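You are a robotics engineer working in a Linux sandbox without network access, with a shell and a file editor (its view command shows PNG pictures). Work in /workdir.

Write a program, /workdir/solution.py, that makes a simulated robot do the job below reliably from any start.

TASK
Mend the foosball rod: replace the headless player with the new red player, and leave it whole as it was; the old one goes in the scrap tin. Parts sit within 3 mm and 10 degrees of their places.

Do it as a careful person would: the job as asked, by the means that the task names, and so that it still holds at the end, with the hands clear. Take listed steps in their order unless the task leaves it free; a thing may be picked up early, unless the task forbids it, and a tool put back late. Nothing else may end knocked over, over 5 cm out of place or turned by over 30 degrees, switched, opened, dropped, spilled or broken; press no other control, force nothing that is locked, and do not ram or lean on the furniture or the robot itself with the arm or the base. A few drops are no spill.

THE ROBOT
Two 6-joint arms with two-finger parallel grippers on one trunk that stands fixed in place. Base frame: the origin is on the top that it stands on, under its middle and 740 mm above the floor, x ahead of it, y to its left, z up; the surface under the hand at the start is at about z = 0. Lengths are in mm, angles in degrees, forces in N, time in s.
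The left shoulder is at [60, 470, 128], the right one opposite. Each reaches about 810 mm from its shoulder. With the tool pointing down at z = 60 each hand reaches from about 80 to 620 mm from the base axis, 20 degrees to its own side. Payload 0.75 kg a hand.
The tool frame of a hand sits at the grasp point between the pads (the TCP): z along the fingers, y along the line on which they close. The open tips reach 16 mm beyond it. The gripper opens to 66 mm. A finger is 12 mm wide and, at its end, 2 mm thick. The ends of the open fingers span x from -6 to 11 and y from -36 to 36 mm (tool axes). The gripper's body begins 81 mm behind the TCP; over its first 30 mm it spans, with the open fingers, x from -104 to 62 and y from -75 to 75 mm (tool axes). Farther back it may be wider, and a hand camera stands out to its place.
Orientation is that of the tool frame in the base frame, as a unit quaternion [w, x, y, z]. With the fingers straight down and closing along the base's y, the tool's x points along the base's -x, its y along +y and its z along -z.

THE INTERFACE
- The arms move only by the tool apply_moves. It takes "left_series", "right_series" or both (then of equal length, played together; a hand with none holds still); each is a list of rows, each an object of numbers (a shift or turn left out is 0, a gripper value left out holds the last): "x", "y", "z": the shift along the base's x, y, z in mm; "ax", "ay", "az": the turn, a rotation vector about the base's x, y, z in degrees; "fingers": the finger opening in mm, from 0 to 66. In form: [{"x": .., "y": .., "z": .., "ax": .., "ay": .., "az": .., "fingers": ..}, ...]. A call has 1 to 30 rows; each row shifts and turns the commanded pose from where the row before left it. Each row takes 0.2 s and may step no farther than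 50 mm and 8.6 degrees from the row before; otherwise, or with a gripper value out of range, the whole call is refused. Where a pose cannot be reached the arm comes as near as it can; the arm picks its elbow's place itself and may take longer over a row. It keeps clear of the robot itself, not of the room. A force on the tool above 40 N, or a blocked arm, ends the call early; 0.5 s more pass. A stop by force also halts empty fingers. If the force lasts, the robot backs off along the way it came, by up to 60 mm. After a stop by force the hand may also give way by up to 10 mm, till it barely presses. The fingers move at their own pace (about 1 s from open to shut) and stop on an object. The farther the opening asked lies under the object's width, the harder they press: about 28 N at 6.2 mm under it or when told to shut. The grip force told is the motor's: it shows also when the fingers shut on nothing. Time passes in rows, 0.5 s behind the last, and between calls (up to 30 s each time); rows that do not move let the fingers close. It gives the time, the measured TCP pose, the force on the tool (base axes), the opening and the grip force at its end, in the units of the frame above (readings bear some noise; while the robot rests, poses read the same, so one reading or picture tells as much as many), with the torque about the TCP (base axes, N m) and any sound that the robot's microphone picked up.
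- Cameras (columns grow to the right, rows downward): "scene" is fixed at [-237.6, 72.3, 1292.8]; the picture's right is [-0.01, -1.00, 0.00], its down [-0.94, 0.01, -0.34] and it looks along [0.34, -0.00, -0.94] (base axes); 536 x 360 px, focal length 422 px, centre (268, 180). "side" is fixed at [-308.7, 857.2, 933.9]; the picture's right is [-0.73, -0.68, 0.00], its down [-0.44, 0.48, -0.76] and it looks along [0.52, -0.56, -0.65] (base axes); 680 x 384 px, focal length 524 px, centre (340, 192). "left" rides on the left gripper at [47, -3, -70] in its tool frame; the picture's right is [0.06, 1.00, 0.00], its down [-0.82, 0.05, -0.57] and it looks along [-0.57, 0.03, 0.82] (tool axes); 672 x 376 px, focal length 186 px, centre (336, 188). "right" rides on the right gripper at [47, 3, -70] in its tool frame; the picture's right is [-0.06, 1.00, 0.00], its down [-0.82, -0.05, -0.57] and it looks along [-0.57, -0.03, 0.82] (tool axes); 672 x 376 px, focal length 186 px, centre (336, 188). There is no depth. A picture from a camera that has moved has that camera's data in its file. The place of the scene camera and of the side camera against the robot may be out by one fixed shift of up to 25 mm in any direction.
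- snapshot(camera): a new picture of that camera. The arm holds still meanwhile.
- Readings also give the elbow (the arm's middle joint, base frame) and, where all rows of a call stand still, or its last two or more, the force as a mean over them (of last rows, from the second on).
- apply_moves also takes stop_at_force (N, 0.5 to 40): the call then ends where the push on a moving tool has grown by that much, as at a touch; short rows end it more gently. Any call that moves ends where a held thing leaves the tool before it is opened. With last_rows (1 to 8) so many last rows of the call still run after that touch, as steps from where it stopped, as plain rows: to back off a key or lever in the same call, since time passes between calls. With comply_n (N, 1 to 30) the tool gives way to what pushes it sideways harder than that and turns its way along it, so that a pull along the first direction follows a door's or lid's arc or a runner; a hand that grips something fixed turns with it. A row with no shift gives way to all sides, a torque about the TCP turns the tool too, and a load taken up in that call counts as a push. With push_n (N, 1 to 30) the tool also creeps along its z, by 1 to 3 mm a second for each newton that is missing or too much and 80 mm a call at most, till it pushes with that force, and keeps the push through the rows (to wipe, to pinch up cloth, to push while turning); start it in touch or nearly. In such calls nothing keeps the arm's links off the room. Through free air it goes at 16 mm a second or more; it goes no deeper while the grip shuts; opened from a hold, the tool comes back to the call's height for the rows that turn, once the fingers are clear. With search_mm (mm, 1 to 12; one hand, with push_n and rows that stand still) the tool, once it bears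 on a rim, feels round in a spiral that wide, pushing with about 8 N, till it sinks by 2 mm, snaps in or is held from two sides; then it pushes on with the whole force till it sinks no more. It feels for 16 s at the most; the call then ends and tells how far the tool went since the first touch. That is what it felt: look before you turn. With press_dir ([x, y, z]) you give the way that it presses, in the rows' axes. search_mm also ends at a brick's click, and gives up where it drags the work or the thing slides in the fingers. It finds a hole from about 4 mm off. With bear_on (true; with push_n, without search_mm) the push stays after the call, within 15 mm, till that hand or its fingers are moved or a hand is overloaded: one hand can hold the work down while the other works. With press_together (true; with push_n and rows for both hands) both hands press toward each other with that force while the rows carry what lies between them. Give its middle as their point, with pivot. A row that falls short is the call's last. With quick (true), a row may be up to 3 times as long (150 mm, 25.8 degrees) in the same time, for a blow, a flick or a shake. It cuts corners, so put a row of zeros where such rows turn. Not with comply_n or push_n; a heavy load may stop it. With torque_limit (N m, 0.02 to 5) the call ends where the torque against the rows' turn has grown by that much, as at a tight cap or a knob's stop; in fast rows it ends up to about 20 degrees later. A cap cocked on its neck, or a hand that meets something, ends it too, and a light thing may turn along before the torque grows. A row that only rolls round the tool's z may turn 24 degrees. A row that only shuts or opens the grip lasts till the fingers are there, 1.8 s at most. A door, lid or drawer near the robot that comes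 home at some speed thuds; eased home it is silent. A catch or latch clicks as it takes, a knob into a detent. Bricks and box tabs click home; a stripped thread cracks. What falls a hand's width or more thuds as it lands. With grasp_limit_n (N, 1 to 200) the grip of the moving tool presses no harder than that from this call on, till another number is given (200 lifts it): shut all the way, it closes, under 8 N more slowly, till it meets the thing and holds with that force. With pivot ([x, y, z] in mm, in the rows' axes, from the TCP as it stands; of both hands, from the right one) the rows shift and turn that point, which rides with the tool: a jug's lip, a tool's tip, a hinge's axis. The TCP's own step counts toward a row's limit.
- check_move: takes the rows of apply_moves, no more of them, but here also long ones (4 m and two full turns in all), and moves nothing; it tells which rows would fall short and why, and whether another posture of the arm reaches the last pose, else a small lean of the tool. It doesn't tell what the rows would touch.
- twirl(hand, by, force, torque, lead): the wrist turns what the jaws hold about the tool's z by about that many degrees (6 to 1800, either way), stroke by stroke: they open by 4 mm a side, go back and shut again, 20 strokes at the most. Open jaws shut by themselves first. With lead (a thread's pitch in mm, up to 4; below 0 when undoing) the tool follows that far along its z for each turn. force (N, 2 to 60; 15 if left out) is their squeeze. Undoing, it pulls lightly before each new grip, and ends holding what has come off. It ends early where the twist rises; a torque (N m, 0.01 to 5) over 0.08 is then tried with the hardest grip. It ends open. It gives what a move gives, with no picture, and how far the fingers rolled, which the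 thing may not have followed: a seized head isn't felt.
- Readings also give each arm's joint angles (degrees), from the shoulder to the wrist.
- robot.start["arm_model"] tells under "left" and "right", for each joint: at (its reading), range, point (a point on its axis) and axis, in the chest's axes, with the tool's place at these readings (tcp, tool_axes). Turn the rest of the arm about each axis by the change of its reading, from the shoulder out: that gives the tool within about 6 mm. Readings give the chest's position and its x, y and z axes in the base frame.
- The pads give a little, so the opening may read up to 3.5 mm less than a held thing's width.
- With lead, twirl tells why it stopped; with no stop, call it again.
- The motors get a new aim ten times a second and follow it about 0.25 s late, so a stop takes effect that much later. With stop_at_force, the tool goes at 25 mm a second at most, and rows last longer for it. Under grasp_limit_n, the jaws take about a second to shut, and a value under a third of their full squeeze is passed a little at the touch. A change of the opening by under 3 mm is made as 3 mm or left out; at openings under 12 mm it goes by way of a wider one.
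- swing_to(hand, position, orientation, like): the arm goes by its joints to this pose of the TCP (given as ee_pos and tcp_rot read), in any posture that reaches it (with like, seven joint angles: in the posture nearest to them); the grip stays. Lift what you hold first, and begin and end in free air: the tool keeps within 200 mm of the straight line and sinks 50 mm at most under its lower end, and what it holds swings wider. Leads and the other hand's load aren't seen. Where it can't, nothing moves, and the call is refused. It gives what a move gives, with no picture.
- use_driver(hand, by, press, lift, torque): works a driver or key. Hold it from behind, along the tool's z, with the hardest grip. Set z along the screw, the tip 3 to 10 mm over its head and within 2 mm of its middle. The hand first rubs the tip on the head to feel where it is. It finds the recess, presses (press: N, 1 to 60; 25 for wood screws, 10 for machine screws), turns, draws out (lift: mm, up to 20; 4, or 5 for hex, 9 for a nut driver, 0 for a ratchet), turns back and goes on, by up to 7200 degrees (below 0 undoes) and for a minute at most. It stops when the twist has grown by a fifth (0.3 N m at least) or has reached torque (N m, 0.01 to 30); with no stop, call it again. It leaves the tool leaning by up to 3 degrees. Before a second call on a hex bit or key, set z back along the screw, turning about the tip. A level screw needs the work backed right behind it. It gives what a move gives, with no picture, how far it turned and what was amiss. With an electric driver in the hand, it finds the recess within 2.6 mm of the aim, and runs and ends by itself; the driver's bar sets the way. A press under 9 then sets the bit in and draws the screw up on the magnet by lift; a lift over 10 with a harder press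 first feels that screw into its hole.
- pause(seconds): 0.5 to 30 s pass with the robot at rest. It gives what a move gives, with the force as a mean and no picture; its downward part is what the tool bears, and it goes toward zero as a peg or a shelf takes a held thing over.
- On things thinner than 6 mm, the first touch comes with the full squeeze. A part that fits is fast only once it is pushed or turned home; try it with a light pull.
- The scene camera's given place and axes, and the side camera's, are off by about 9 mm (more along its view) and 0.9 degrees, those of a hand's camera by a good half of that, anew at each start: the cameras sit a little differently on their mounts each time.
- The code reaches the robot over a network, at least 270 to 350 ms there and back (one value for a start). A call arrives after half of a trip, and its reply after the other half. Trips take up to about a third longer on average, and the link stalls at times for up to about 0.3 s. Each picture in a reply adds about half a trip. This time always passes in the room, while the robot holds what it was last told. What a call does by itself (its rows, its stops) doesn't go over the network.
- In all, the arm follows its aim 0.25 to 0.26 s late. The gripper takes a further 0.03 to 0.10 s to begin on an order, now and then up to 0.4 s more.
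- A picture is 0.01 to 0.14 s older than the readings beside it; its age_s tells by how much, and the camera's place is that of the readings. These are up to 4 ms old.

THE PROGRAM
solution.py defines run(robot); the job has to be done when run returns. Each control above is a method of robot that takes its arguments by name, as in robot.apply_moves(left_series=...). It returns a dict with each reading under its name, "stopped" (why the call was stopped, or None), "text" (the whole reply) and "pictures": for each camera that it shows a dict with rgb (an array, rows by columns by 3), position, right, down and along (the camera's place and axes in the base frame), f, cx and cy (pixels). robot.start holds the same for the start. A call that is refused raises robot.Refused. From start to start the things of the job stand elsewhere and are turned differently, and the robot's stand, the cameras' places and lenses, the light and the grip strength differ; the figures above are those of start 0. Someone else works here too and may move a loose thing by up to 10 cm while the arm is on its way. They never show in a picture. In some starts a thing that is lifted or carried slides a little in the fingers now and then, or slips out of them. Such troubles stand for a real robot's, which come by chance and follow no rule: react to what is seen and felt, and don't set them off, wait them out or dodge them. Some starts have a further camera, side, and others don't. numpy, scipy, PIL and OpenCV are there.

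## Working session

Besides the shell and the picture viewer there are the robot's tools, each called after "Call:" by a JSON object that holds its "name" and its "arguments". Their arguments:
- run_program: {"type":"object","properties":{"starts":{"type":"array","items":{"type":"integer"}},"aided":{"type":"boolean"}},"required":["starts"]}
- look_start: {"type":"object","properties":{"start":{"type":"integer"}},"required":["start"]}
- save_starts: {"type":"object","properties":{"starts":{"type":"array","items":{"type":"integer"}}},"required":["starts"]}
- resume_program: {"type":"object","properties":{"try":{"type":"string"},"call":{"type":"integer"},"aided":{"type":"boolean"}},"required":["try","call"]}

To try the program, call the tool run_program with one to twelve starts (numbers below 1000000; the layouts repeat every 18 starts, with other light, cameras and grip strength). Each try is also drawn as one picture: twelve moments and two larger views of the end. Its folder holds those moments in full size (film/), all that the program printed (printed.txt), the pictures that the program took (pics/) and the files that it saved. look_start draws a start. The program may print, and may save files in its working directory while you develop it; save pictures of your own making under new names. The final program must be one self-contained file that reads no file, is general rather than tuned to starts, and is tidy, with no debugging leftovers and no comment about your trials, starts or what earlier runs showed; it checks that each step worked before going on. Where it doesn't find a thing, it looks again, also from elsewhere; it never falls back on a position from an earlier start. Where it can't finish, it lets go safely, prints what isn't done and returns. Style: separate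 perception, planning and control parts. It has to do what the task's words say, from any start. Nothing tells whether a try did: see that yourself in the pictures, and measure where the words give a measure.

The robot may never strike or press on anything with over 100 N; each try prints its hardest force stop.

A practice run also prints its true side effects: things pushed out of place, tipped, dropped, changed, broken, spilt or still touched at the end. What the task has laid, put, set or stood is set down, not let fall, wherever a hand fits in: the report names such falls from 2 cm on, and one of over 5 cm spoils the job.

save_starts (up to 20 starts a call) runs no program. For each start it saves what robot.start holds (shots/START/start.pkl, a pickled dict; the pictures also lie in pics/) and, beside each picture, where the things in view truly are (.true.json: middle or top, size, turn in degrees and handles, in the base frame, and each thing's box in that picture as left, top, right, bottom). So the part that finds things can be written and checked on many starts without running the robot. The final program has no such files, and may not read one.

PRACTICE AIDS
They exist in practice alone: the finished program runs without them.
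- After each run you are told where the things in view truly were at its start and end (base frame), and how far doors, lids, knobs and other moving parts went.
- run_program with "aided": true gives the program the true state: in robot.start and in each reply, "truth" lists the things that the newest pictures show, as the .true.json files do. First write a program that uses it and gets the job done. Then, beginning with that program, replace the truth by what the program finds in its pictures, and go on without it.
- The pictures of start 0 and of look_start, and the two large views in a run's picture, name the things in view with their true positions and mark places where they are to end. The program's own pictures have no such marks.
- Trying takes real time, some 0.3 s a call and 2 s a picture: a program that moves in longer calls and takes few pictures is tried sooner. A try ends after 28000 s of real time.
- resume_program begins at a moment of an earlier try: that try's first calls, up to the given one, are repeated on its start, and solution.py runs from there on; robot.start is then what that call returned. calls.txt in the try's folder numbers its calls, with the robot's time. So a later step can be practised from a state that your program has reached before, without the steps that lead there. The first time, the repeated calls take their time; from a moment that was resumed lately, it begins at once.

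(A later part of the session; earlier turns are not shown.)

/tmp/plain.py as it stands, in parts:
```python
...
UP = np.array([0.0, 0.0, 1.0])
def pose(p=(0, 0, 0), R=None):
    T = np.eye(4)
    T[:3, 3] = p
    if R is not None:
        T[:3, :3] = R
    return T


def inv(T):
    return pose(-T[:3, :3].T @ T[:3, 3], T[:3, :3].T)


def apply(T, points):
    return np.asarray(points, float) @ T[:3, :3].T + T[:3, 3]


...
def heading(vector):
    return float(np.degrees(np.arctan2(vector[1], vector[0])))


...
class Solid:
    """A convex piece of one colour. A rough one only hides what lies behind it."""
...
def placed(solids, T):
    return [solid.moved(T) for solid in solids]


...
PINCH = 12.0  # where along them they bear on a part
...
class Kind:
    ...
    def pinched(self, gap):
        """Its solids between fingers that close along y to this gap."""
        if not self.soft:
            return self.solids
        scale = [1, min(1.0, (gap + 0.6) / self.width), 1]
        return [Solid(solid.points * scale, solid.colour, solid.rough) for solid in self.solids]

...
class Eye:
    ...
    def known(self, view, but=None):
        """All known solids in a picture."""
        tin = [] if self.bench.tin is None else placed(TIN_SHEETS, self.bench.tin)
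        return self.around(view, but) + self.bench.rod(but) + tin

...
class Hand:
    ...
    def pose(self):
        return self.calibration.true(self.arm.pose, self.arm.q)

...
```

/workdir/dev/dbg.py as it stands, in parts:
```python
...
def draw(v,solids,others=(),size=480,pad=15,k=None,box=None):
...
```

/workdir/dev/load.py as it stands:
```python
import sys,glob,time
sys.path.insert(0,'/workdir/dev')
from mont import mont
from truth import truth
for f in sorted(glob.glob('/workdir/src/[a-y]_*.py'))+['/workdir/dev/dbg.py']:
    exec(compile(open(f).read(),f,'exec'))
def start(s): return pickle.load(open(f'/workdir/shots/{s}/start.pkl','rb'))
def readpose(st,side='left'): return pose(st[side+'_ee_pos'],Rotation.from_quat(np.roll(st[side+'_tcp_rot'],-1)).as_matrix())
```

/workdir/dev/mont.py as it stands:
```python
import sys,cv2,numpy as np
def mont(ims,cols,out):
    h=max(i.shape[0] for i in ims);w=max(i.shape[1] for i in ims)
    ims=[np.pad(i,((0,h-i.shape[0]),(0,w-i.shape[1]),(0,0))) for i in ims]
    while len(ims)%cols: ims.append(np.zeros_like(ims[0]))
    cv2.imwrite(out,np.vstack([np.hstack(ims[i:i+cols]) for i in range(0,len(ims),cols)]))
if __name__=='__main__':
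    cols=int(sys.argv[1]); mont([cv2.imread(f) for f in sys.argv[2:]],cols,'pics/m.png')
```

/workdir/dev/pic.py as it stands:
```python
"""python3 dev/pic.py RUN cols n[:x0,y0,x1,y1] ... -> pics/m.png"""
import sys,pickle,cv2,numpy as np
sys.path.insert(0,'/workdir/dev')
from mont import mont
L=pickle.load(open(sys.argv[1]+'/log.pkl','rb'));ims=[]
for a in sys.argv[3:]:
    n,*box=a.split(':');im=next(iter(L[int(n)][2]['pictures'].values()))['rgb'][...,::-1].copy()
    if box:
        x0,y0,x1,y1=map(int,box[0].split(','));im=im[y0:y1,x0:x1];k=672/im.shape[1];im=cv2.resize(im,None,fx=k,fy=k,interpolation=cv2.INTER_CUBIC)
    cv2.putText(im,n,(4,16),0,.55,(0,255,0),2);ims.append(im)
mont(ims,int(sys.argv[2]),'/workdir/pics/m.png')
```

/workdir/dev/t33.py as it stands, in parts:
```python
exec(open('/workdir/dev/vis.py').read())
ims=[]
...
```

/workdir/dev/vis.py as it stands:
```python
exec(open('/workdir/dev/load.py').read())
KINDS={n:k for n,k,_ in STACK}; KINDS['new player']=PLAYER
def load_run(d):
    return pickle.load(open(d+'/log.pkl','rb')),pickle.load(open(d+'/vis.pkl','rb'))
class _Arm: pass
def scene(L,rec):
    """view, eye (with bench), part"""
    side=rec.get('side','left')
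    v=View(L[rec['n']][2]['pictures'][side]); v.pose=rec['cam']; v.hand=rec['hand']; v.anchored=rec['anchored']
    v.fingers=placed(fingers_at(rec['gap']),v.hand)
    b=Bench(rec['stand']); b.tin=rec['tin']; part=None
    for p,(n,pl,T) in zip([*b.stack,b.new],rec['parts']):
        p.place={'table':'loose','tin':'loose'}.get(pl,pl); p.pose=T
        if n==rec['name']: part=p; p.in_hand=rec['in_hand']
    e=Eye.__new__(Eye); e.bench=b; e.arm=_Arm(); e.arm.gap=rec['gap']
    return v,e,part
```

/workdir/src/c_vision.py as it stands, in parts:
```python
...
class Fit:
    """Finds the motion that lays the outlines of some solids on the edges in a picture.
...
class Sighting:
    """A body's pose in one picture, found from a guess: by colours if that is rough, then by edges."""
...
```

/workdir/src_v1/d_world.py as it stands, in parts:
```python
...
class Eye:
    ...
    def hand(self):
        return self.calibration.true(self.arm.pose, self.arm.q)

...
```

```bash
cd /workdir; sed -n '/^\[186/,/^\[193/p;/^\[235/,/^\[238/p' runs/019_start12/trace.txt | cut -c1-200; python3 - <<'E'
import pickle,numpy as np
for s in (14,16,12):
    L=pickle.load(open(f'/workdir/runs/019_start{s}/log.pkl','rb'))
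    i=[k for k,(n,a,r) in enumerate(L) if 'snap' in str(r.get('heard'))]
    print(s,i,[ (round(L[k][2]['left_wrist_force'][2]),round(L[k][2]['left_ee_pos'][2],1)) for k in range(i[-1]-9,i[-1]+1) if 'left_wrist_force' in L[k][2]], L[i[-1]][2]['heard'])
E
python3 dev/pic.py runs/019_start12 4 187 189 191 237
```

```text
[186  353.6 c   32] see_held< True in_hand [-0.1 -0.2 29.8] slant 0.2 pose [ 42.2 170.2  -0.3] yaw -151.2 tilt 0.3 q 0.78 sc 0.80 body 0.80 shown 0.73
[186  353.6 c   32] fit> ==== left top player hand [ 42.2 170.2  -0.3] yaw -151.2 tilt 0.3
[187  356.4 c   32] move< goal [ 42.5 170.1  84.8] miss [ 0.9 -0.4  0.6] rot [ 0.7 -0.1 -0. ] F [ 2.2  0.9 -9.8] gap 18.4
[188  356.4 c   32] anchor< True [ 0.1 -0.4  0.8  0.4  0.1  0.1] q 0.63 n 421
[188  356.4 c   32] see_held< True in_hand [-0.2 -0.2 29.8] slant 0.4 pose [ 42.6 169.8  56.8] yaw -151.2 tilt 0.8 q 0.84 sc 0.82 body 0.82 shown 0.75
[188  356.4 c   32] thread> ==== left top player hand [ 42.6 169.8  56.8] yaw -151.2 tilt 0.8
[189  362.5 c   33] travel< goal [142.2  94.9 294.3] y-91 l-0 r-0 miss [ 0.1 -0.7  1. ] rot [-0.4  0.3  0.1] F [-3.4 11.2 -6.3] gap 17.7
[190  362.5 c   33] anchor< True [ 0. -0. -0. -0.  0.  0.] q 0.94 n 132
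[190  362.5 c   33] see_held< True in_hand [-5.8 -0.4 43.7] slant 18.6 pose [141.1  88.4 251.8] yaw -91.0 tilt 18.5 q 0.86 sc 0.86 body 0.86 shown 0.94
[190  362.5 c   33] thread! Setback it has slid in the fingers
[190  362.5 c   33] fit! Setback it has slid in the fingers
[190  362.5 c   33] recover> ==== left
[192  366.7 c   33] move< goal [142.6  93.8 323.8] miss [ 0.5 -1.1  0.5] rot [-0.1 -0.1  0. ] F [ -3.3  17.9 -14.6] gap 17.7
[192  366.7 c   33] fit> ==== left top player hand [141.1  88.4 251.8] yaw -91.0 tilt 18.5
[193  366.7 c   33] anchor< True [ 0. -0. -0. -0. -0.  0.] q 0.94 n 140
[235  438.7 c   37] see_held< True in_hand [ 1.  -0.5 20.5] slant 0.5 pose [317.9 218.7  -1.3] yaw -91.5 tilt 0.1 q 0.49 sc 0.95 body 0.96 shown 1.00
[235  438.7 c   37] fit> ==== left upper buffer hand [317.9 218.7  -1.3] yaw -91.5 tilt 0.1
[236  441.6 c   37] move< goal [318.4 219.1  75.6] miss [0.1 0.1 0.6] rot [-0.8 -0.5 -0.1] F [-0.8  0.5 -9.3] gap 22.1
[237  441.6 c   38] see_held< False in_hand [ 1.  -0.5 20.5] slant 0.5 pose [317.7 218.5  55.8] yaw -91.6 tilt 1.0 q 0.59 sc 0.91 body 0.91 shown 1.00
[237  441.6 c   38] park> ==== left upper buffer hand [317.7 218.5  55.8] yaw -91.6 tilt 1.0
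[238  441.6 c   38] see_held< True in_hand [ 1.1 -0.3 18.8] slant 0.6 pose [317.9 218.6  57.8] yaw -91.6 tilt 1.1 q 0.55 sc 0.91 body 0.91 shown 1.00
14 [265] [(-11, 289.5), (6, 277.0), (7, 271.1), (16, 267.7), (22, 267.7), (28, 267.5), (30, 267.4), (36, 266.6)] snap
16 [266] [(-12, 289.4), (9, 276.7), (9, 269.8), (14, 266.8), (20, 266.7), (24, 266.7), (27, 266.7), (32, 265.9)] snap
12 [309] [(9, 269.7), (9, 266.4), (10, 264.8), (13, 264.7), (15, 264.6), (17, 264.6), (19, 264.5), (20, 264.3), (23, 264.3), (26, 263.5)] snapTraceback (most recent call last):
  File "/workdir/dev/pic.py", line 7, in <module>
    n,*box=a.split(':');im=next(iter(L[int(n)][2]['pictures'].values()))['rgb'][...,::-1].copy()
                           ~~~~^^^^^^^^^^^^^^^^^^^^^^^^^^^^^^^^^^^^^^^^^
StopIteration
```

```bash
cd /workdir; python3 dev/pic.py runs/019_start12 3 188 190 193 235:236,150,436,300 237:236,150,436,300 238:236,150,436,300; grep -h "see_held" runs/019_*/trace.txt | awk '{for(i=1;i<=NF;i++) if($i=="q") q=$(i+1); print (q<0.4?"<.4":q<0.5?"<.5":q<0.6?"<.6":q<0.7?"<.7":">.7")}' | sort | uniq -c; grep -c "see_held< False" runs/019_*/trace.txt; grep -h "anchor< False" runs/019_*/trace.txt | wc -l;  grep -h "anchor< True" runs/019_*/trace.txt | wc -l
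```

```text
      1 <.5
      7 <.6
     28 <.7
    456 >.7
runs/019_start0/trace.txt:1
runs/019_start1/trace.txt:0
runs/019_start10/trace.txt:0
runs/019_start11/trace.txt:0
runs/019_start12/trace.txt:1
runs/019_start13/trace.txt:0
runs/019_start14/trace.txt:0
runs/019_start15/trace.txt:0
runs/019_start16/trace.txt:0
runs/019_start3/trace.txt:0
runs/019_start6/trace.txt:0
runs/019_start8/trace.txt:0
63
616
```

View /workdir/pics/m.png

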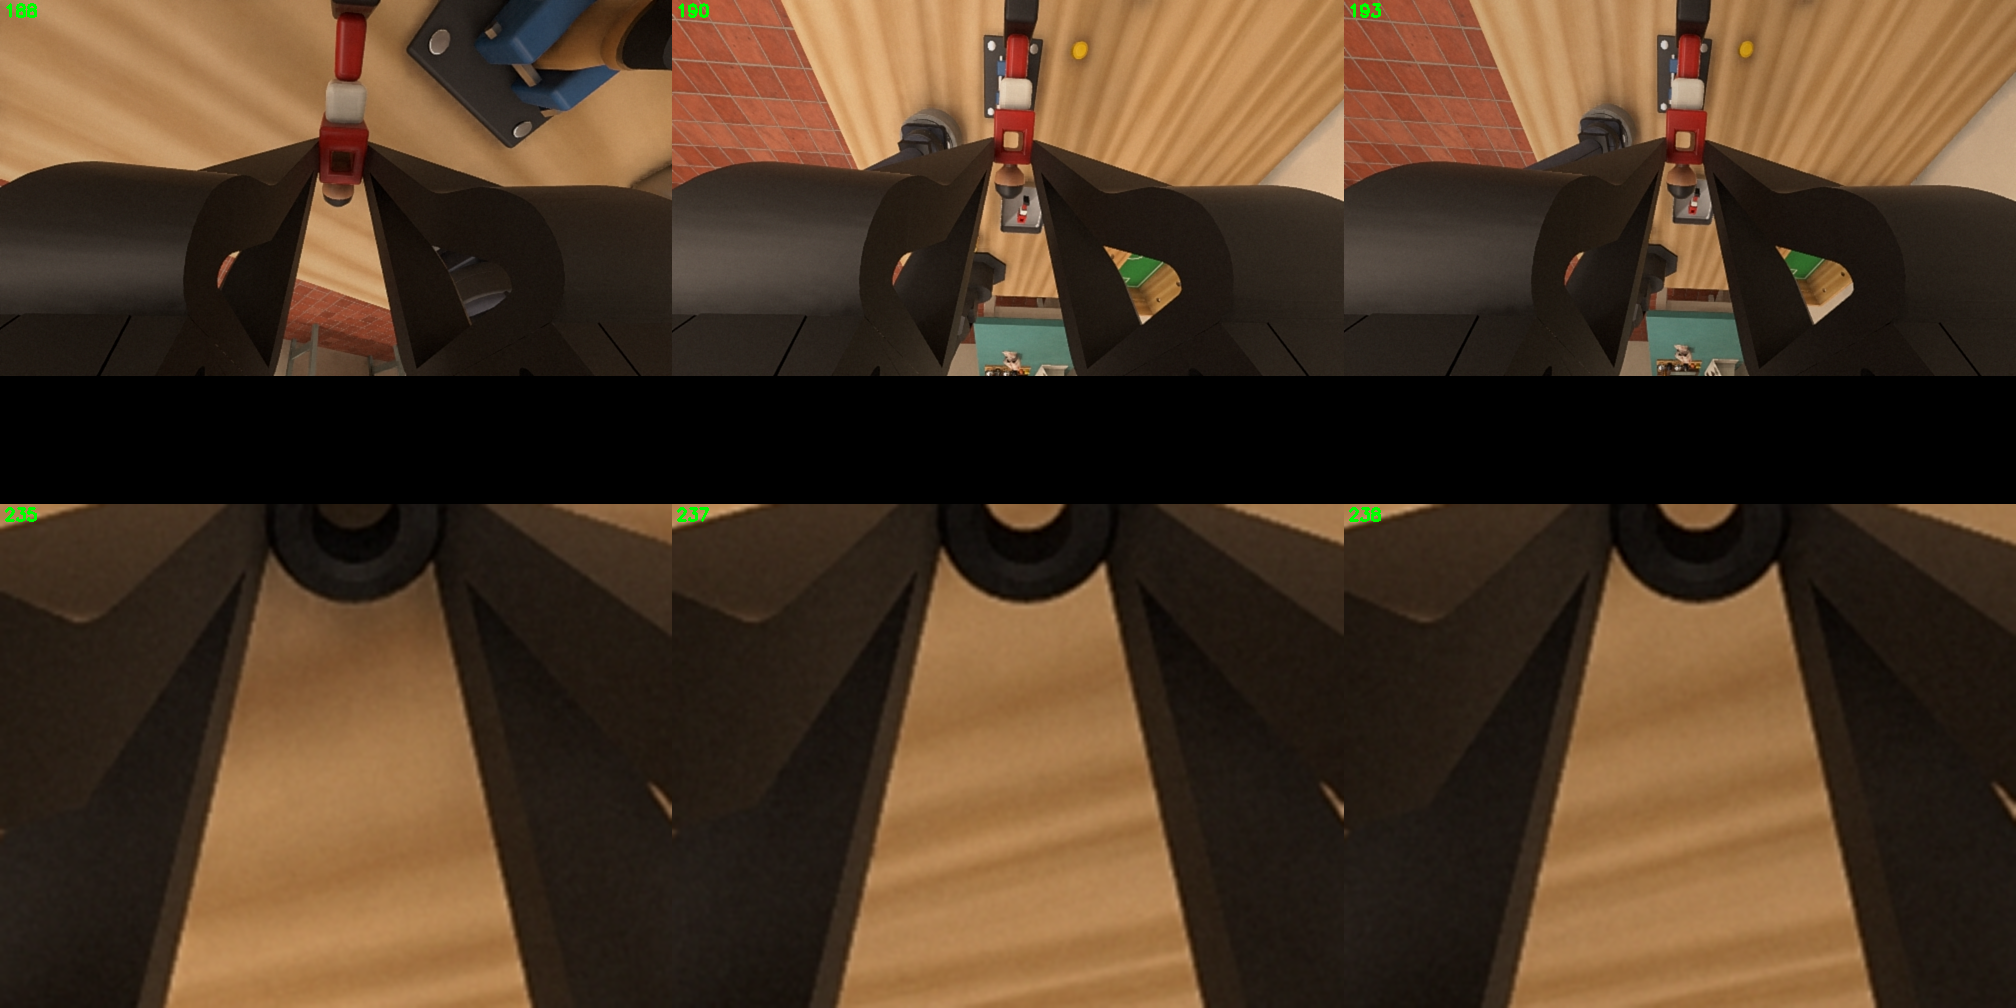

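```bash
cd /workdir; cat > dev/t34.py <<'E'
exec(open('/workdir/dev/vis.py').read())
ims=[]
for d in sorted(glob.glob('/workdir/runs/019_start*'))[:6]:
    L,V=load_run(d);n=0
    R=[r for r in V if r['what']=='see_held' and r['name']=='upper buffer']
    for rec in (R[:3]+R[3:8])[:8]:
        v,e,p=scene(L,rec);o=e.known(v,p);S=placed(p.kind.pinched(rec['gap']),rec['after'])
        f=Fit(v,S,rec['after'],(.01,)*6,o,(2,))
        im=draw(v,S,o,box=(300,110,380,190),k=3);H=inv(v.hand)@rec['after']
        cv2.putText(im,f'{d[-2:]} {rec["n"]} q{f.quality:.2f} g{rec["gap"]:.1f}',(4,16),0,.5,(0,255,0),1);cv2.putText(im,f'{H[:3,3].round(1)}',(4,230),0,.5,(0,255,0),1);ims.append(im)
    ims+=[np.zeros((240,240,3),np.uint8)]*(-len(ims)%8)
mont(ims,8,'/workdir/pics/m.png')
E
export OMP_NUM_THREADS=1 OPENBLAS_NUM_THREADS=1; python3 dev/t34.py
```

```text
(no output)
```

View /workdir/pics/m.png

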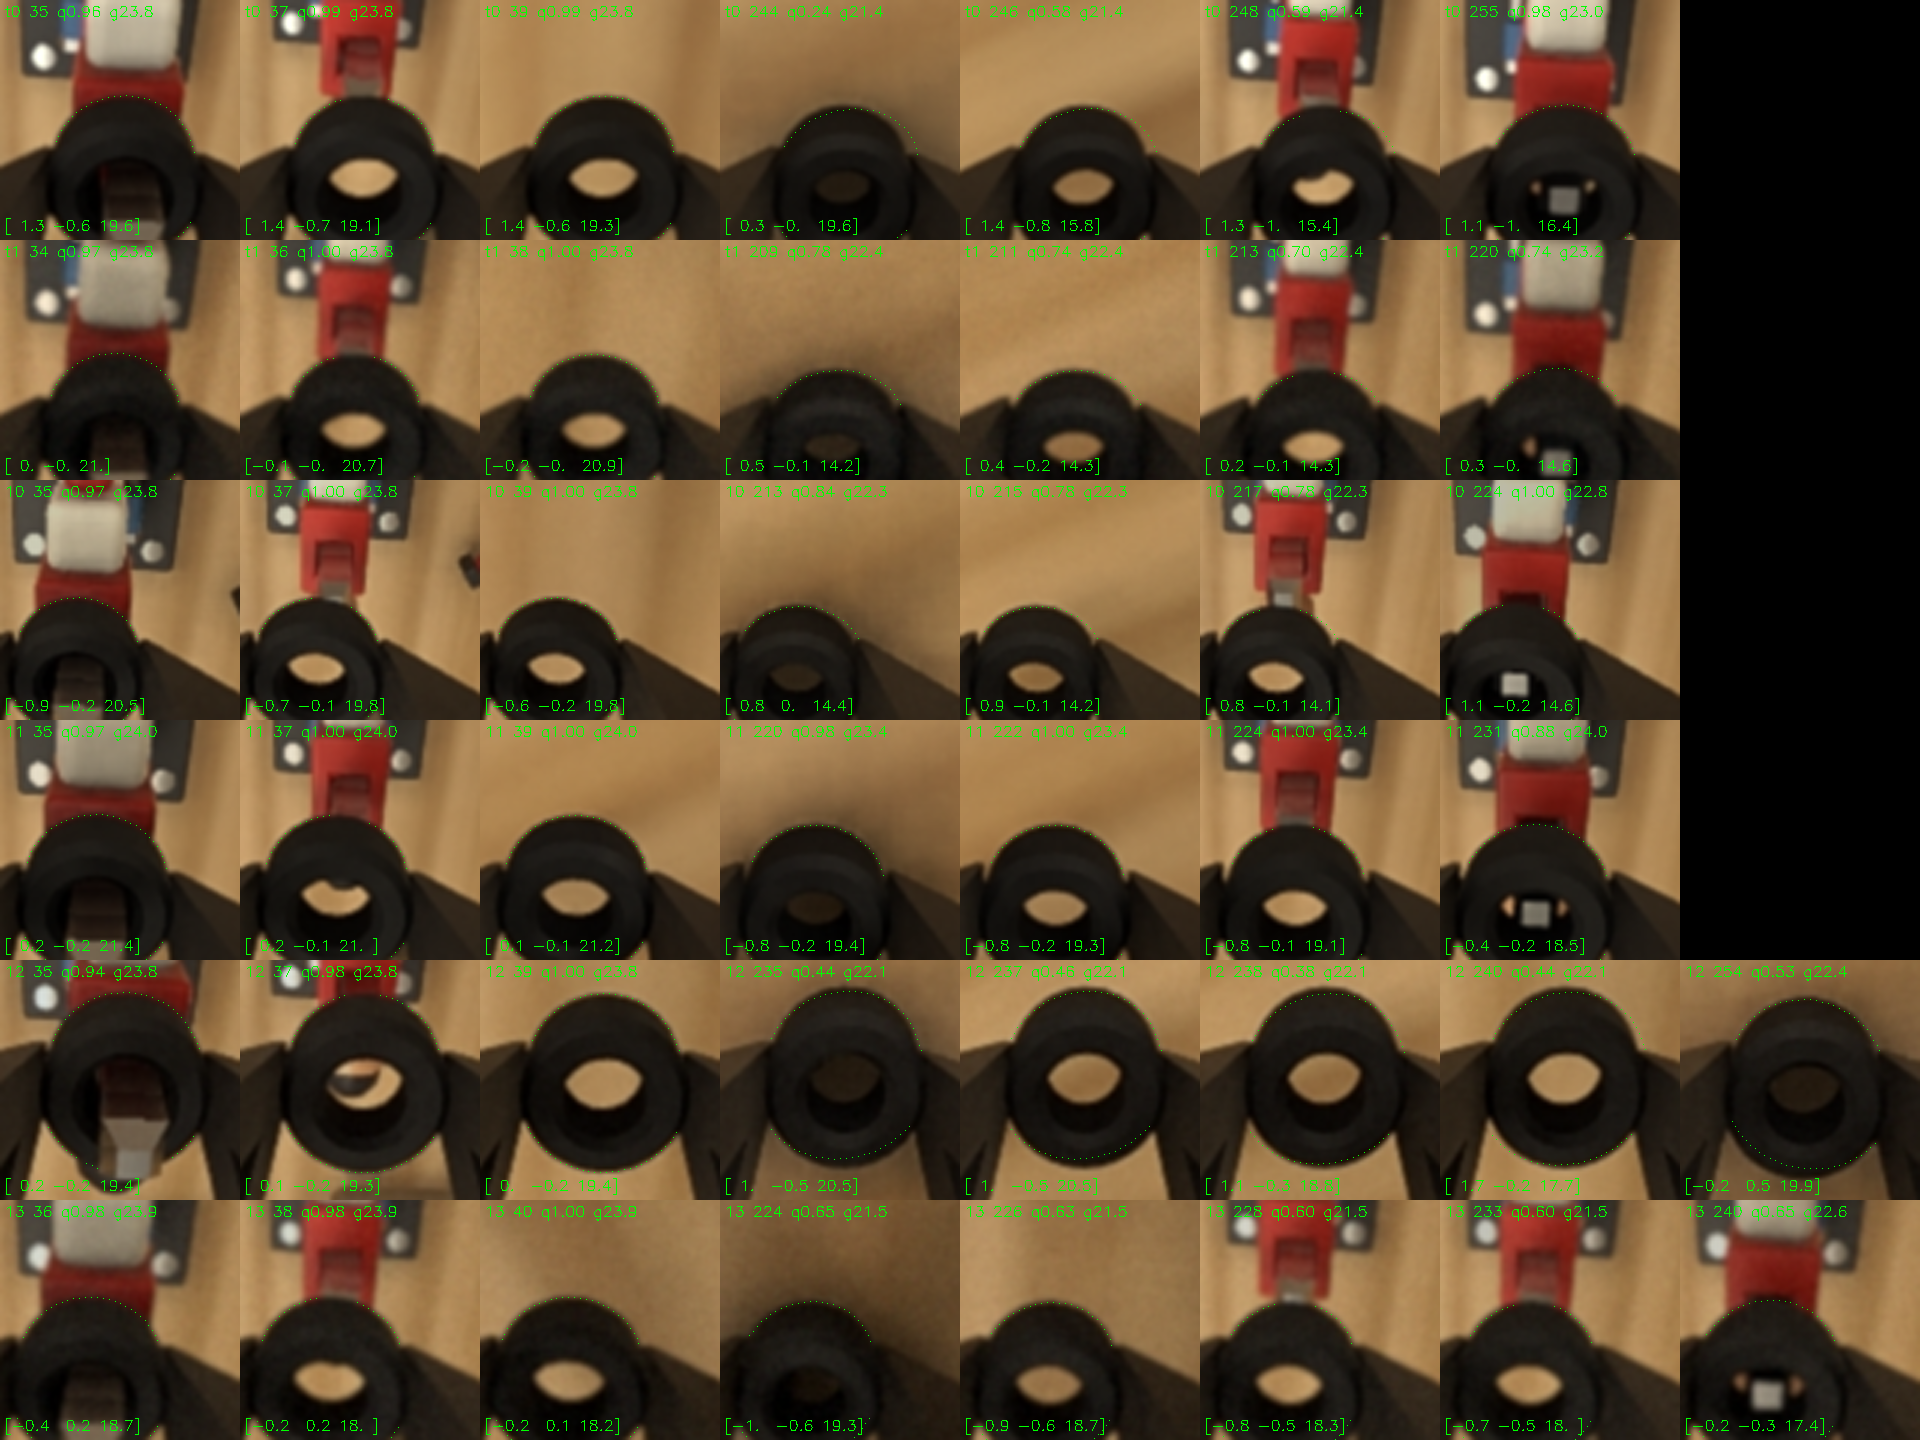

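```bash
cd /workdir; cat > dev/t35.py <<'E'
exec(open('/workdir/dev/vis.py').read())
for d in sorted(glob.glob('/workdir/runs/019_start*')):
    L,V=load_run(d);n=0
    R=[r for r in V if r['what']=='see_held' and r['name']=='upper buffer']
    H0=R[3]['in_hand']
    for rec in R[4:6]:
        v,e,p=scene(L,rec);o=e.known(v,p);line=f'{d[-2:]} {rec["n"]} g{rec["gap"]:.1f} taken {H0[:3,3].round(1)}'
        frame = pose(apply(v.hand, PINCH * UP), v.hand[:3, :3])
        for k in (0,0.5,0.8,1.1):
            sy=min(1,(rec['gap']+0.6)/25)
            # squeeze along the hand's y
            A=(inv(H0)[:3,:3])@np.diag([1+k*(1-sy),sy,1])@H0[:3,:3]
            S=[Solid(s.points@A.T,s.colour,s.rough) for s in p.kind.solids]
            g=v.hand@H0
            for _ in range(3):
                s=Sighting(v,S,g,frame,(1.0, 0.7, 1.2, 0.2, 1.2, 0.01),o);g=s.pose
            line+=f' | {(inv(v.hand)@s.pose)[:3,3].round(1)} q{s.quality:.2f}'
        print(line, 'yaw in hand %.0f'%heading(H0[:3,0]))
E
export OMP_NUM_THREADS=1 OPENBLAS_NUM_THREADS=1; python3 dev/t35.py
```

```text
t0 246 g21.4 taken [ 0.3 -0.  19.6] | [ 0.3 -0.7 18.3] q0.98 | [-1.2 -0.5 20.9] q0.93 | [-1.8 -0.4 21.9] q0.87 | [-2.3 -0.4 22.6] q0.60 yaw in hand -120
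t0 248 g21.4 taken [ 0.3 -0.  19.6] | [ 0.4 -0.7 18. ] q0.98 | [-0.8 -0.6 20.2] q0.97 | [-1.3 -0.5 21.3] q0.86 | [-1.6 -0.4 21.8] q0.77 yaw in hand -120
t1 211 g22.4 taken [-0.5 -0.  19. ] | [-1.  -0.1 16.8] q1.00 | [-2.  -0.  18.5] q0.98 | [-2.5  0.  19.3] q0.98 | [-3.1  0.  20.1] q0.98 yaw in hand -120
t1 213 g22.4 taken [-0.5 -0.  19. ] | [-0.9 -0.1 16.4] q0.99 | [-1.8 -0.1 18. ] q0.92 | [-2.3 -0.1 18.9] q0.92 | [-2.8 -0.  19.7] q0.86 yaw in hand -120
10 215 g22.3 taken [-0.5  0.  19.3] | [-0.7 -0.2 16.7] q1.00 | [-1.8 -0.2 18.7] q1.00 | [-2.4 -0.2 19.7] q1.00 | [-2.9 -0.2 20.5] q1.00 yaw in hand -119
10 217 g22.3 taken [-0.5  0.  19.3] | [-0.6 -0.1 16.5] q1.00 | [-1.6 -0.2 18.2] q1.00 | [-2.2 -0.2 19.2] q0.99 | [-2.5 -0.2 19.9] q0.99 yaw in hand -119
11 222 g23.4 taken [-0.9 -0.  20.1] | [-0.9 -0.2 19.3] q1.00 | [-1.3 -0.2 20.1] q1.00 | [-1.5 -0.2 20.6] q1.00 | [-1.8 -0.2 21. ] q1.00 yaw in hand 180
11 224 g23.4 taken [-0.9 -0.  20.1] | [-0.8 -0.1 19.1] q1.00 | [-1.2 -0.1 19.8] q1.00 | [-1.5 -0.1 20.3] q0.99 | [-1.7 -0.2 20.7] q0.97 yaw in hand 180
12 237 g22.1 taken [ 0.9  0.  20.8] | [ 1.4 -0.2 18.5] q1.00 | [ 0.5 -0.1 20.6] q0.98 | [-0.1 -0.  21.8] q0.95 | [-0.6  0.1 23. ] q0.72 yaw in hand -120
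12 238 g22.1 taken [ 0.9  0.  20.8] | [ 1.4 -0.2 18.5] q1.00 | [ 0.5 -0.1 20.6] q1.00 | [-0.1 -0.  21.8] q0.97 | [-0.6  0.1 22.9] q0.77 yaw in hand -120
13 226 g21.5 taken [-0.6 -0.  19.7] | [-0.4  0.1 17.4] q1.00 | [-1.9  0.1 19.8] q0.98 | [-2.6  0.1 21.1] q0.82 | [-3.2  0.1 21.9] q0.67 yaw in hand -150
13 228 g21.5 taken [-0.6 -0.  19.7] | [-0.4  0.1 17.2] q0.99 | [-1.7  0.1 19.5] q0.96 | [-2.4  0.1 20.7] q0.88 | [-2.8  0.1 21.5] q0.73 yaw in hand -150
14 215 g22.7 taken [ 0.3  0.  20.6] | [-0.6 -0.3 19.9] q0.99 | [-1.5 -0.3 21.5] q0.98 | [-1.9 -0.3 22.2] q0.98 | [-2.3 -0.2 22.9] q0.98 yaw in hand -180
14 217 g22.7 taken [ 0.3  0.  20.6] | [-0.8 -0.2 20. ] q0.99 | [-1.4 -0.2 21.3] q0.99 | [-1.8 -0.2 22. ] q0.97 | [-2.2 -0.2 22.7] q0.97 yaw in hand -180
15 217 g22.4 taken [ 1.1  0.  19.4] | [-0.1 -0.2 16.2] q0.98 | [-0.9 -0.2 17.8] q1.00 | [-1.5 -0.2 18.8] q0.98 | [-2.  -0.2 19.8] q0.94 yaw in hand -120
15 219 g22.4 taken [ 1.1  0.  19.4] | [ 0.  -0.2 15.9] q0.96 | [-0.8 -0.2 17.4] q0.98 | [-1.3 -0.2 18.3] q0.94 | [-1.8 -0.2 19. ] q0.94 yaw in hand -120
16 215 g22.9 taken [ 0.6 -0.  20.8] | [-0.   0.1 20. ] q1.00 | [-0.7  0.2 21.3] q1.00 | [-1.1  0.2 22.1] q1.00 | [-1.4  0.2 22.8] q1.00 yaw in hand -90
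16 217 g23.2 taken [ 0.6 -0.  20.8] | [-0.3  0.2 20.3] q1.00 | [-0.8  0.2 21.4] q1.00 | [-1.1  0.2 22. ] q1.00 | [-1.4  0.2 22.5] q1.00 yaw in hand -90
t3 241 g22.3 taken [-0.2 -0.  20.3] | [-0.8 -0.2 18.7] q1.00 | [-1.8 -0.1 20.5] q1.00 | [-2.3 -0.  21.5] q1.00 | [-2.8  0.1 22.4] q1.00 yaw in hand 180
t3 243 g22.3 taken [-0.2 -0.  20.3] | [-0.8 -0.1 18.6] q1.00 | [-1.6 -0.  20.2] q1.00 | [-2.2  0.  21.2] q1.00 | [-2.6  0.1 22. ] q1.00 yaw in hand 180
t6 214 g22.3 taken [-0.6  0.  20.3] | [-1.2  0.3 17.4] q1.00 | [-2.1  0.3 19.4] q1.00 | [-2.7  0.4 20.5] q1.00 | [-3.2  0.4 21.4] q0.95 yaw in hand -150
t6 216 g22.3 taken [-0.6  0.  20.3] | [-1.1  0.3 17.3] q1.00 | [-2.   0.3 19. ] q1.00 | [-2.4  0.4 20. ] q1.00 | [-2.8  0.4 20.8] q0.94 yaw in hand -150
t8 256 g22.4 taken [-0.8  0.  19.8] | [-1.6  0.4 18.5] q1.00 | [-2.6  0.3 20.3] q1.00 | [-3.1  0.2 21.3] q1.00 | [-3.6  0.2 22.1] q1.00 yaw in hand -180
t8 258 g22.4 taken [-0.8  0.  19.8] | [-1.7  0.4 18.6] q1.00 | [-2.6  0.3 20.3] q1.00 | [-3.   0.3 21.1] q1.00 | [-3.5  0.3 21.9] q1.00 yaw in hand -180
```

```bash
cd /workdir; python3 - <<'E'
import pickle
for run,name in (('019_start0','white spacer'),('019_start11','headless player'),('019_start13','red player'),('017_start6','white spacer')):
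    L=pickle.load(open(f'/workdir/runs/{run}/log.pkl','rb'));last=None;print(run)
    for i,(n,a,r) in enumerate(L):
        for t in r.get('truth') or []:
            if t['name']==name and t['centre'][2]<20:
                k=(tuple(t['centre']),t['yaw'],t.get('tilt'))
                if k!=last: print('  ',i,k)
                last=k
E
```

```text
019_start0
   73 ((238.0, 71.0, 16.0), -60.0, 0)
   74 ((239.0, 71.0, 13.0), -60.0, 0)
   75 ((239.0, 70.0, 13.0), -60.0, 0)
   157 ((200.0, -11.0, 13.0), -60.0, 0)
   171 ((200.0, -10.0, 13.0), -60.0, 0)
   178 ((265.0, 45.0, 17.0), -107.0, 2)
   179 ((263.0, 44.0, 15.0), -106.0, 2)
   180 ((263.0, 44.0, 13.0), -107.0, 1)
   181 ((263.0, 44.0, 13.0), -107.0, 0)
019_start11
   89 ((196.0, 46.0, 19.0), -120.0, 1)
   90 ((197.0, 47.0, 14.0), -120.0, 1)
   92 ((197.0, 47.0, 14.0), -120.0, 0)
   104 ((158.0, 15.0, 14.0), -119.0, 0)
   129 ((292.0, -72.0, 19.0), -95.0, 1)
   130 ((292.0, -72.0, 18.0), -95.0, 0)
019_start13
   0 ((50.0, 291.0, 14.0), -69.0, 0)
   59 ((390.0, 337.0, 17.0), -90.0, 0)
   60 ((50.0, 291.0, 14.0), -69.0, 0)
   60 ((390.0, 337.0, 15.0), -90.0, 1)
   61 ((50.0, 291.0, 14.0), -69.0, 0)
   61 ((390.0, 337.0, 14.0), -90.0, 1)
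   62 ((50.0, 291.0, 14.0), -69.0, 0)
   62 ((390.0, 337.0, 14.0), -90.0, 0)
   63 ((50.0, 291.0, 14.0), -69.0, 0)
   63 ((390.0, 337.0, 14.0), -90.0, 0)
   64 ((50.0, 291.0, 14.0), -69.0, 0)
   64 ((390.0, 337.0, 14.0), -90.0, 0)
   65 ((50.0, 291.0, 14.0), -69.0, 0)
   65 ((390.0, 337.0, 14.0), -90.0, 0)
   66 ((50.0, 291.0, 14.0), -69.0, 0)
   66 ((390.0, 337.0, 14.0), -90.0, 0)
   67 ((50.0, 291.0, 14.0), -69.0, 0)
   67 ((390.0, 337.0, 14.0), -90.0, 0)
   68 ((50.0, 291.0, 14.0), -69.0, 0)
   68 ((390.0, 337.0, 14.0), -90.0, 0)
   69 ((50.0, 291.0, 14.0), -69.0, 0)
   69 ((390.0, 337.0, 14.0), -90.0, 0)
   70 ((50.0, 291.0, 14.0), -69.0, 0)
   70 ((390.0, 337.0, 14.0), -90.0, 0)
   71 ((50.0, 291.0, 14.0), -69.0, 0)
   71 ((390.0, 337.0, 14.0), -90.0, 0)
   72 ((50.0, 291.0, 14.0), -69.0, 0)
   72 ((390.0, 337.0, 14.0), -90.0, 0)
   73 ((50.0, 291.0, 14.0), -69.0, 0)
   73 ((390.0, 337.0, 14.0), -90.0, 0)
   74 ((50.0, 291.0, 14.0), -69.0, 0)
   74 ((390.0, 337.0, 14.0), -90.0, 0)
   75 ((50.0, 291.0, 14.0), -69.0, 0)
   75 ((390.0, 337.0, 14.0), -90.0, 0)
   76 ((50.0, 291.0, 14.0), -69.0, 0)
   76 ((390.0, 337.0, 14.0), -90.0, 0)
   77 ((50.0, 291.0, 14.0), -69.0, 0)
   77 ((390.0, 337.0, 14.0), -90.0, 0)
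   78 ((50.0, 291.0, 14.0), -69.0, 0)
   78 ((390.0, 337.0, 14.0), -90.0, 0)
   79 ((50.0, 291.0, 14.0), -69.0, 0)
   79 ((390.0, 337.0, 14.0), -90.0, 0)
   80 ((50.0, 291.0, 14.0), -69.0, 0)
   80 ((390.0, 337.0, 14.0), -90.0, 0)
   81 ((50.0, 291.0, 14.0), -69.0, 0)
   81 ((390.0, 337.0, 14.0), -90.0, 0)
   82 ((50.0, 291.0, 14.0), -69.0, 0)
   82 ((390.0, 337.0, 14.0), -90.0, 0)
   83 ((50.0, 291.0, 14.0), -69.0, 0)
   83 ((390.0, 337.0, 14.0), -90.0, 0)
   84 ((50.0, 291.0, 14.0), -69.0, 0)
   84 ((390.0, 337.0, 14.0), -90.0, 0)
   85 ((50.0, 291.0, 14.0), -69.0, 0)
   85 ((390.0, 337.0, 14.0), -90.0, 0)
   86 ((50.0, 291.0, 14.0), -69.0, 0)
   86 ((390.0, 337.0, 14.0), -90.0, 0)
   87 ((50.0, 291.0, 14.0), -69.0, 0)
   87 ((390.0, 337.0, 14.0), -90.0, 0)
   88 ((50.0, 291.0, 14.0), -69.0, 0)
   88 ((390.0, 337.0, 14.0), -90.0, 0)
   89 ((50.0, 291.0, 14.0), -69.0, 0)
   89 ((390.0, 337.0, 14.0), -90.0, 0)
   90 ((50.0, 291.0, 14.0), -69.0, 0)
   90 ((390.0, 337.0, 14.0), -90.0, 0)
   91 ((50.0, 291.0, 14.0), -69.0, 0)
   91 ((390.0, 337.0, 14.0), -90.0, 0)
   92 ((50.0, 291.0, 14.0), -69.0, 0)
   92 ((390.0, 337.0, 14.0), -90.0, 0)
   93 ((50.0, 291.0, 14.0), -69.0, 0)
   93 ((390.0, 337.0, 14.0), -90.0, 0)
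   94 ((50.0, 291.0, 14.0), -69.0, 0)
   94 ((390.0, 337.0, 14.0), -90.0, 0)
   95 ((50.0, 291.0, 14.0), -69.0, 0)
   95 ((390.0, 337.0, 14.0), -90.0, 0)
   96 ((50.0, 291.0, 14.0), -69.0, 0)
   96 ((390.0, 337.0, 14.0), -90.0, 0)
   97 ((50.0, 291.0, 14.0), -69.0, 0)
   97 ((390.0, 337.0, 14.0), -90.0, 0)
   98 ((50.0, 291.0, 14.0), -69.0, 0)
   98 ((390.0, 337.0, 14.0), -90.0, 0)
   99 ((50.0, 291.0, 14.0), -69.0, 0)
   99 ((390.0, 337.0, 14.0), -90.0, 0)
   100 ((50.0, 291.0, 14.0), -69.0, 0)
   100 ((390.0, 337.0, 14.0), -90.0, 0)
   101 ((50.0, 291.0, 14.0), -69.0, 0)
   101 ((390.0, 337.0, 14.0), -90.0, 0)
   102 ((50.0, 291.0, 14.0), -69.0, 0)
   102 ((390.0, 337.0, 14.0), -90.0, 0)
   103 ((50.0, 291.0, 14.0), -69.0, 0)
   103 ((390.0, 337.0, 14.0), -90.0, 0)
   104 ((50.0, 291.0, 14.0), -69.0, 0)
   104 ((390.0, 337.0, 14.0), -90.0, 0)
   105 ((50.0, 291.0, 14.0), -69.0, 0)
   105 ((390.0, 337.0, 14.0), -90.0, 0)
   106 ((50.0, 291.0, 14.0), -69.0, 0)
   106 ((390.0, 337.0, 14.0), -90.0, 0)
   107 ((50.0, 291.0, 14.0), -69.0, 0)
   107 ((390.0, 337.0, 14.0), -90.0, 0)
   108 ((50.0, 291.0, 14.0), -69.0, 0)
   108 ((390.0, 337.0, 14.0), -90.0, 0)
   109 ((50.0, 291.0, 14.0), -69.0, 0)
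   109 ((390.0, 337.0, 14.0), -90.0, 0)
   110 ((50.0, 291.0, 14.0), -69.0, 0)
   110 ((390.0, 337.0, 14.0), -90.0, 0)
   111 ((50.0, 291.0, 14.0), -69.0, 0)
   111 ((390.0, 337.0, 14.0), -90.0, 0)
   112 ((50.0, 291.0, 14.0), -69.0, 0)
   112 ((390.0, 337.0, 14.0), -90.0, 0)
   113 ((50.0, 291.0, 14.0), -69.0, 0)
   113 ((390.0, 337.0, 14.0), -90.0, 0)
   114 ((50.0, 291.0, 14.0), -69.0, 0)
   114 ((390.0, 337.0, 14.0), -90.0, 0)
   115 ((50.0, 291.0, 14.0), -69.0, 0)
   115 ((390.0, 337.0, 14.0), -90.0, 0)
   116 ((50.0, 291.0, 14.0), -69.0, 0)
   116 ((390.0, 337.0, 14.0), -90.0, 0)
   117 ((50.0, 291.0, 14.0), -69.0, 0)
   117 ((390.0, 337.0, 14.0), -90.0, 0)
   118 ((50.0, 291.0, 14.0), -69.0, 0)
   118 ((390.0, 337.0, 14.0), -90.0, 0)
   119 ((50.0, 291.0, 14.0), -69.0, 0)
   119 ((390.0, 337.0, 14.0), -90.0, 0)
   120 ((50.0, 291.0, 14.0), -69.0, 0)
   120 ((390.0, 337.0, 14.0), -90.0, 0)
   121 ((50.0, 291.0, 14.0), -69.0, 0)
   121 ((390.0, 337.0, 14.0), -90.0, 0)
   122 ((50.0, 291.0, 14.0), -69.0, 0)
   122 ((390.0, 337.0, 14.0), -90.0, 0)
   123 ((50.0, 291.0, 14.0), -69.0, 0)
   123 ((390.0, 337.0, 14.0), -90.0, 0)
   124 ((50.0, 291.0, 14.0), -69.0, 0)
   124 ((390.0, 337.0, 14.0), -90.0, 0)
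   125 ((50.0, 291.0, 14.0), -69.0, 0)
   125 ((390.0, 337.0, 14.0), -90.0, 0)
   126 ((50.0, 291.0, 14.0), -69.0, 0)
   126 ((390.0, 337.0, 14.0), -90.0, 0)
   127 ((50.0, 291.0, 14.0), -69.0, 0)
   127 ((390.0, 337.0, 14.0), -90.0, 0)
   128 ((50.0, 291.0, 14.0), -69.0, 0)
   128 ((390.0, 337.0, 14.0), -90.0, 0)
   129 ((50.0, 291.0, 14.0), -69.0, 0)
   129 ((390.0, 337.0, 14.0), -90.0, 0)
   130 ((50.0, 291.0, 14.0), -69.0, 0)
   130 ((390.0, 337.0, 14.0), -90.0, 0)
   131 ((50.0, 291.0, 14.0), -69.0, 0)
   131 ((390.0, 337.0, 14.0), -90.0, 0)
   132 ((-19.0, 305.0, 14.0), -71.0, 0)
   132 ((390.0, 337.0, 14.0), -90.0, 0)
   133 ((-19.0, 305.0, 14.0), -71.0, 0)
   133 ((390.0, 337.0, 14.0), -90.0, 0)
   134 ((-19.0, 305.0, 14.0), -71.0, 0)
   134 ((390.0, 337.0, 14.0), -90.0, 0)
   135 ((-19.0, 305.0, 14.0), -71.0, 0)
   135 ((390.0, 337.0, 14.0), -90.0, 0)
   136 ((-19.0, 305.0, 14.0), -71.0, 0)
   136 ((390.0, 337.0, 14.0), -90.0, 0)
   137 ((-19.0, 305.0, 14.0), -71.0, 0)
   137 ((390.0, 337.0, 14.0), -90.0, 0)
   138 ((-19.0, 305.0, 14.0), -71.0, 0)
   138 ((390.0, 337.0, 14.0), -90.0, 0)
   139 ((-19.0, 305.0, 14.0), -71.0, 0)
   139 ((390.0, 337.0, 14.0), -90.0, 0)
   140 ((-19.0, 305.0, 14.0), -71.0, 0)
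   140 ((390.0, 337.0, 14.0), -90.0, 0)
   141 ((-19.0, 305.0, 14.0), -71.0, 0)
   141 ((390.0, 337.0, 14.0), -90.0, 0)
   142 ((-19.0, 305.0, 14.0), -71.0, 0)
   142 ((390.0, 337.0, 14.0), -90.0, 0)
   143 ((-19.0, 305.0, 14.0), -71.0, 0)
   143 ((390.0, 337.0, 14.0), -90.0, 0)
   144 ((-19.0, 305.0, 14.0), -71.0, 0)
   144 ((390.0, 337.0, 14.0), -90.0, 0)
   145 ((-19.0, 305.0, 14.0), -71.0, 0)
   145 ((390.0, 337.0, 14.0), -90.0, 0)
   146 ((-19.0, 305.0, 14.0), -71.0, 0)
   146 ((390.0, 337.0, 14.0), -90.0, 0)
   147 ((-20.0, 305.0, 14.0), -71.0, 0)
   147 ((390.0, 337.0, 14.0), -90.0, 0)
   148 ((-20.0, 305.0, 14.0), -71.0, 0)
   148 ((390.0, 337.0, 14.0), -90.0, 0)
   198 ((390.0, 337.0, 14.0), -91.0, 0)
017_start6
   75 ((147.0, 229.0, 19.0), -154.0, 27)
   76 ((147.0, 229.0, 17.0), -153.0, 26)
   77 ((147.0, 229.0, 16.0), -154.0, 26)
   78 ((147.0, 229.0, 16.0), -154.0, 27)
   79 ((157.0, 238.0, 13.0), -146.0, 0)
```

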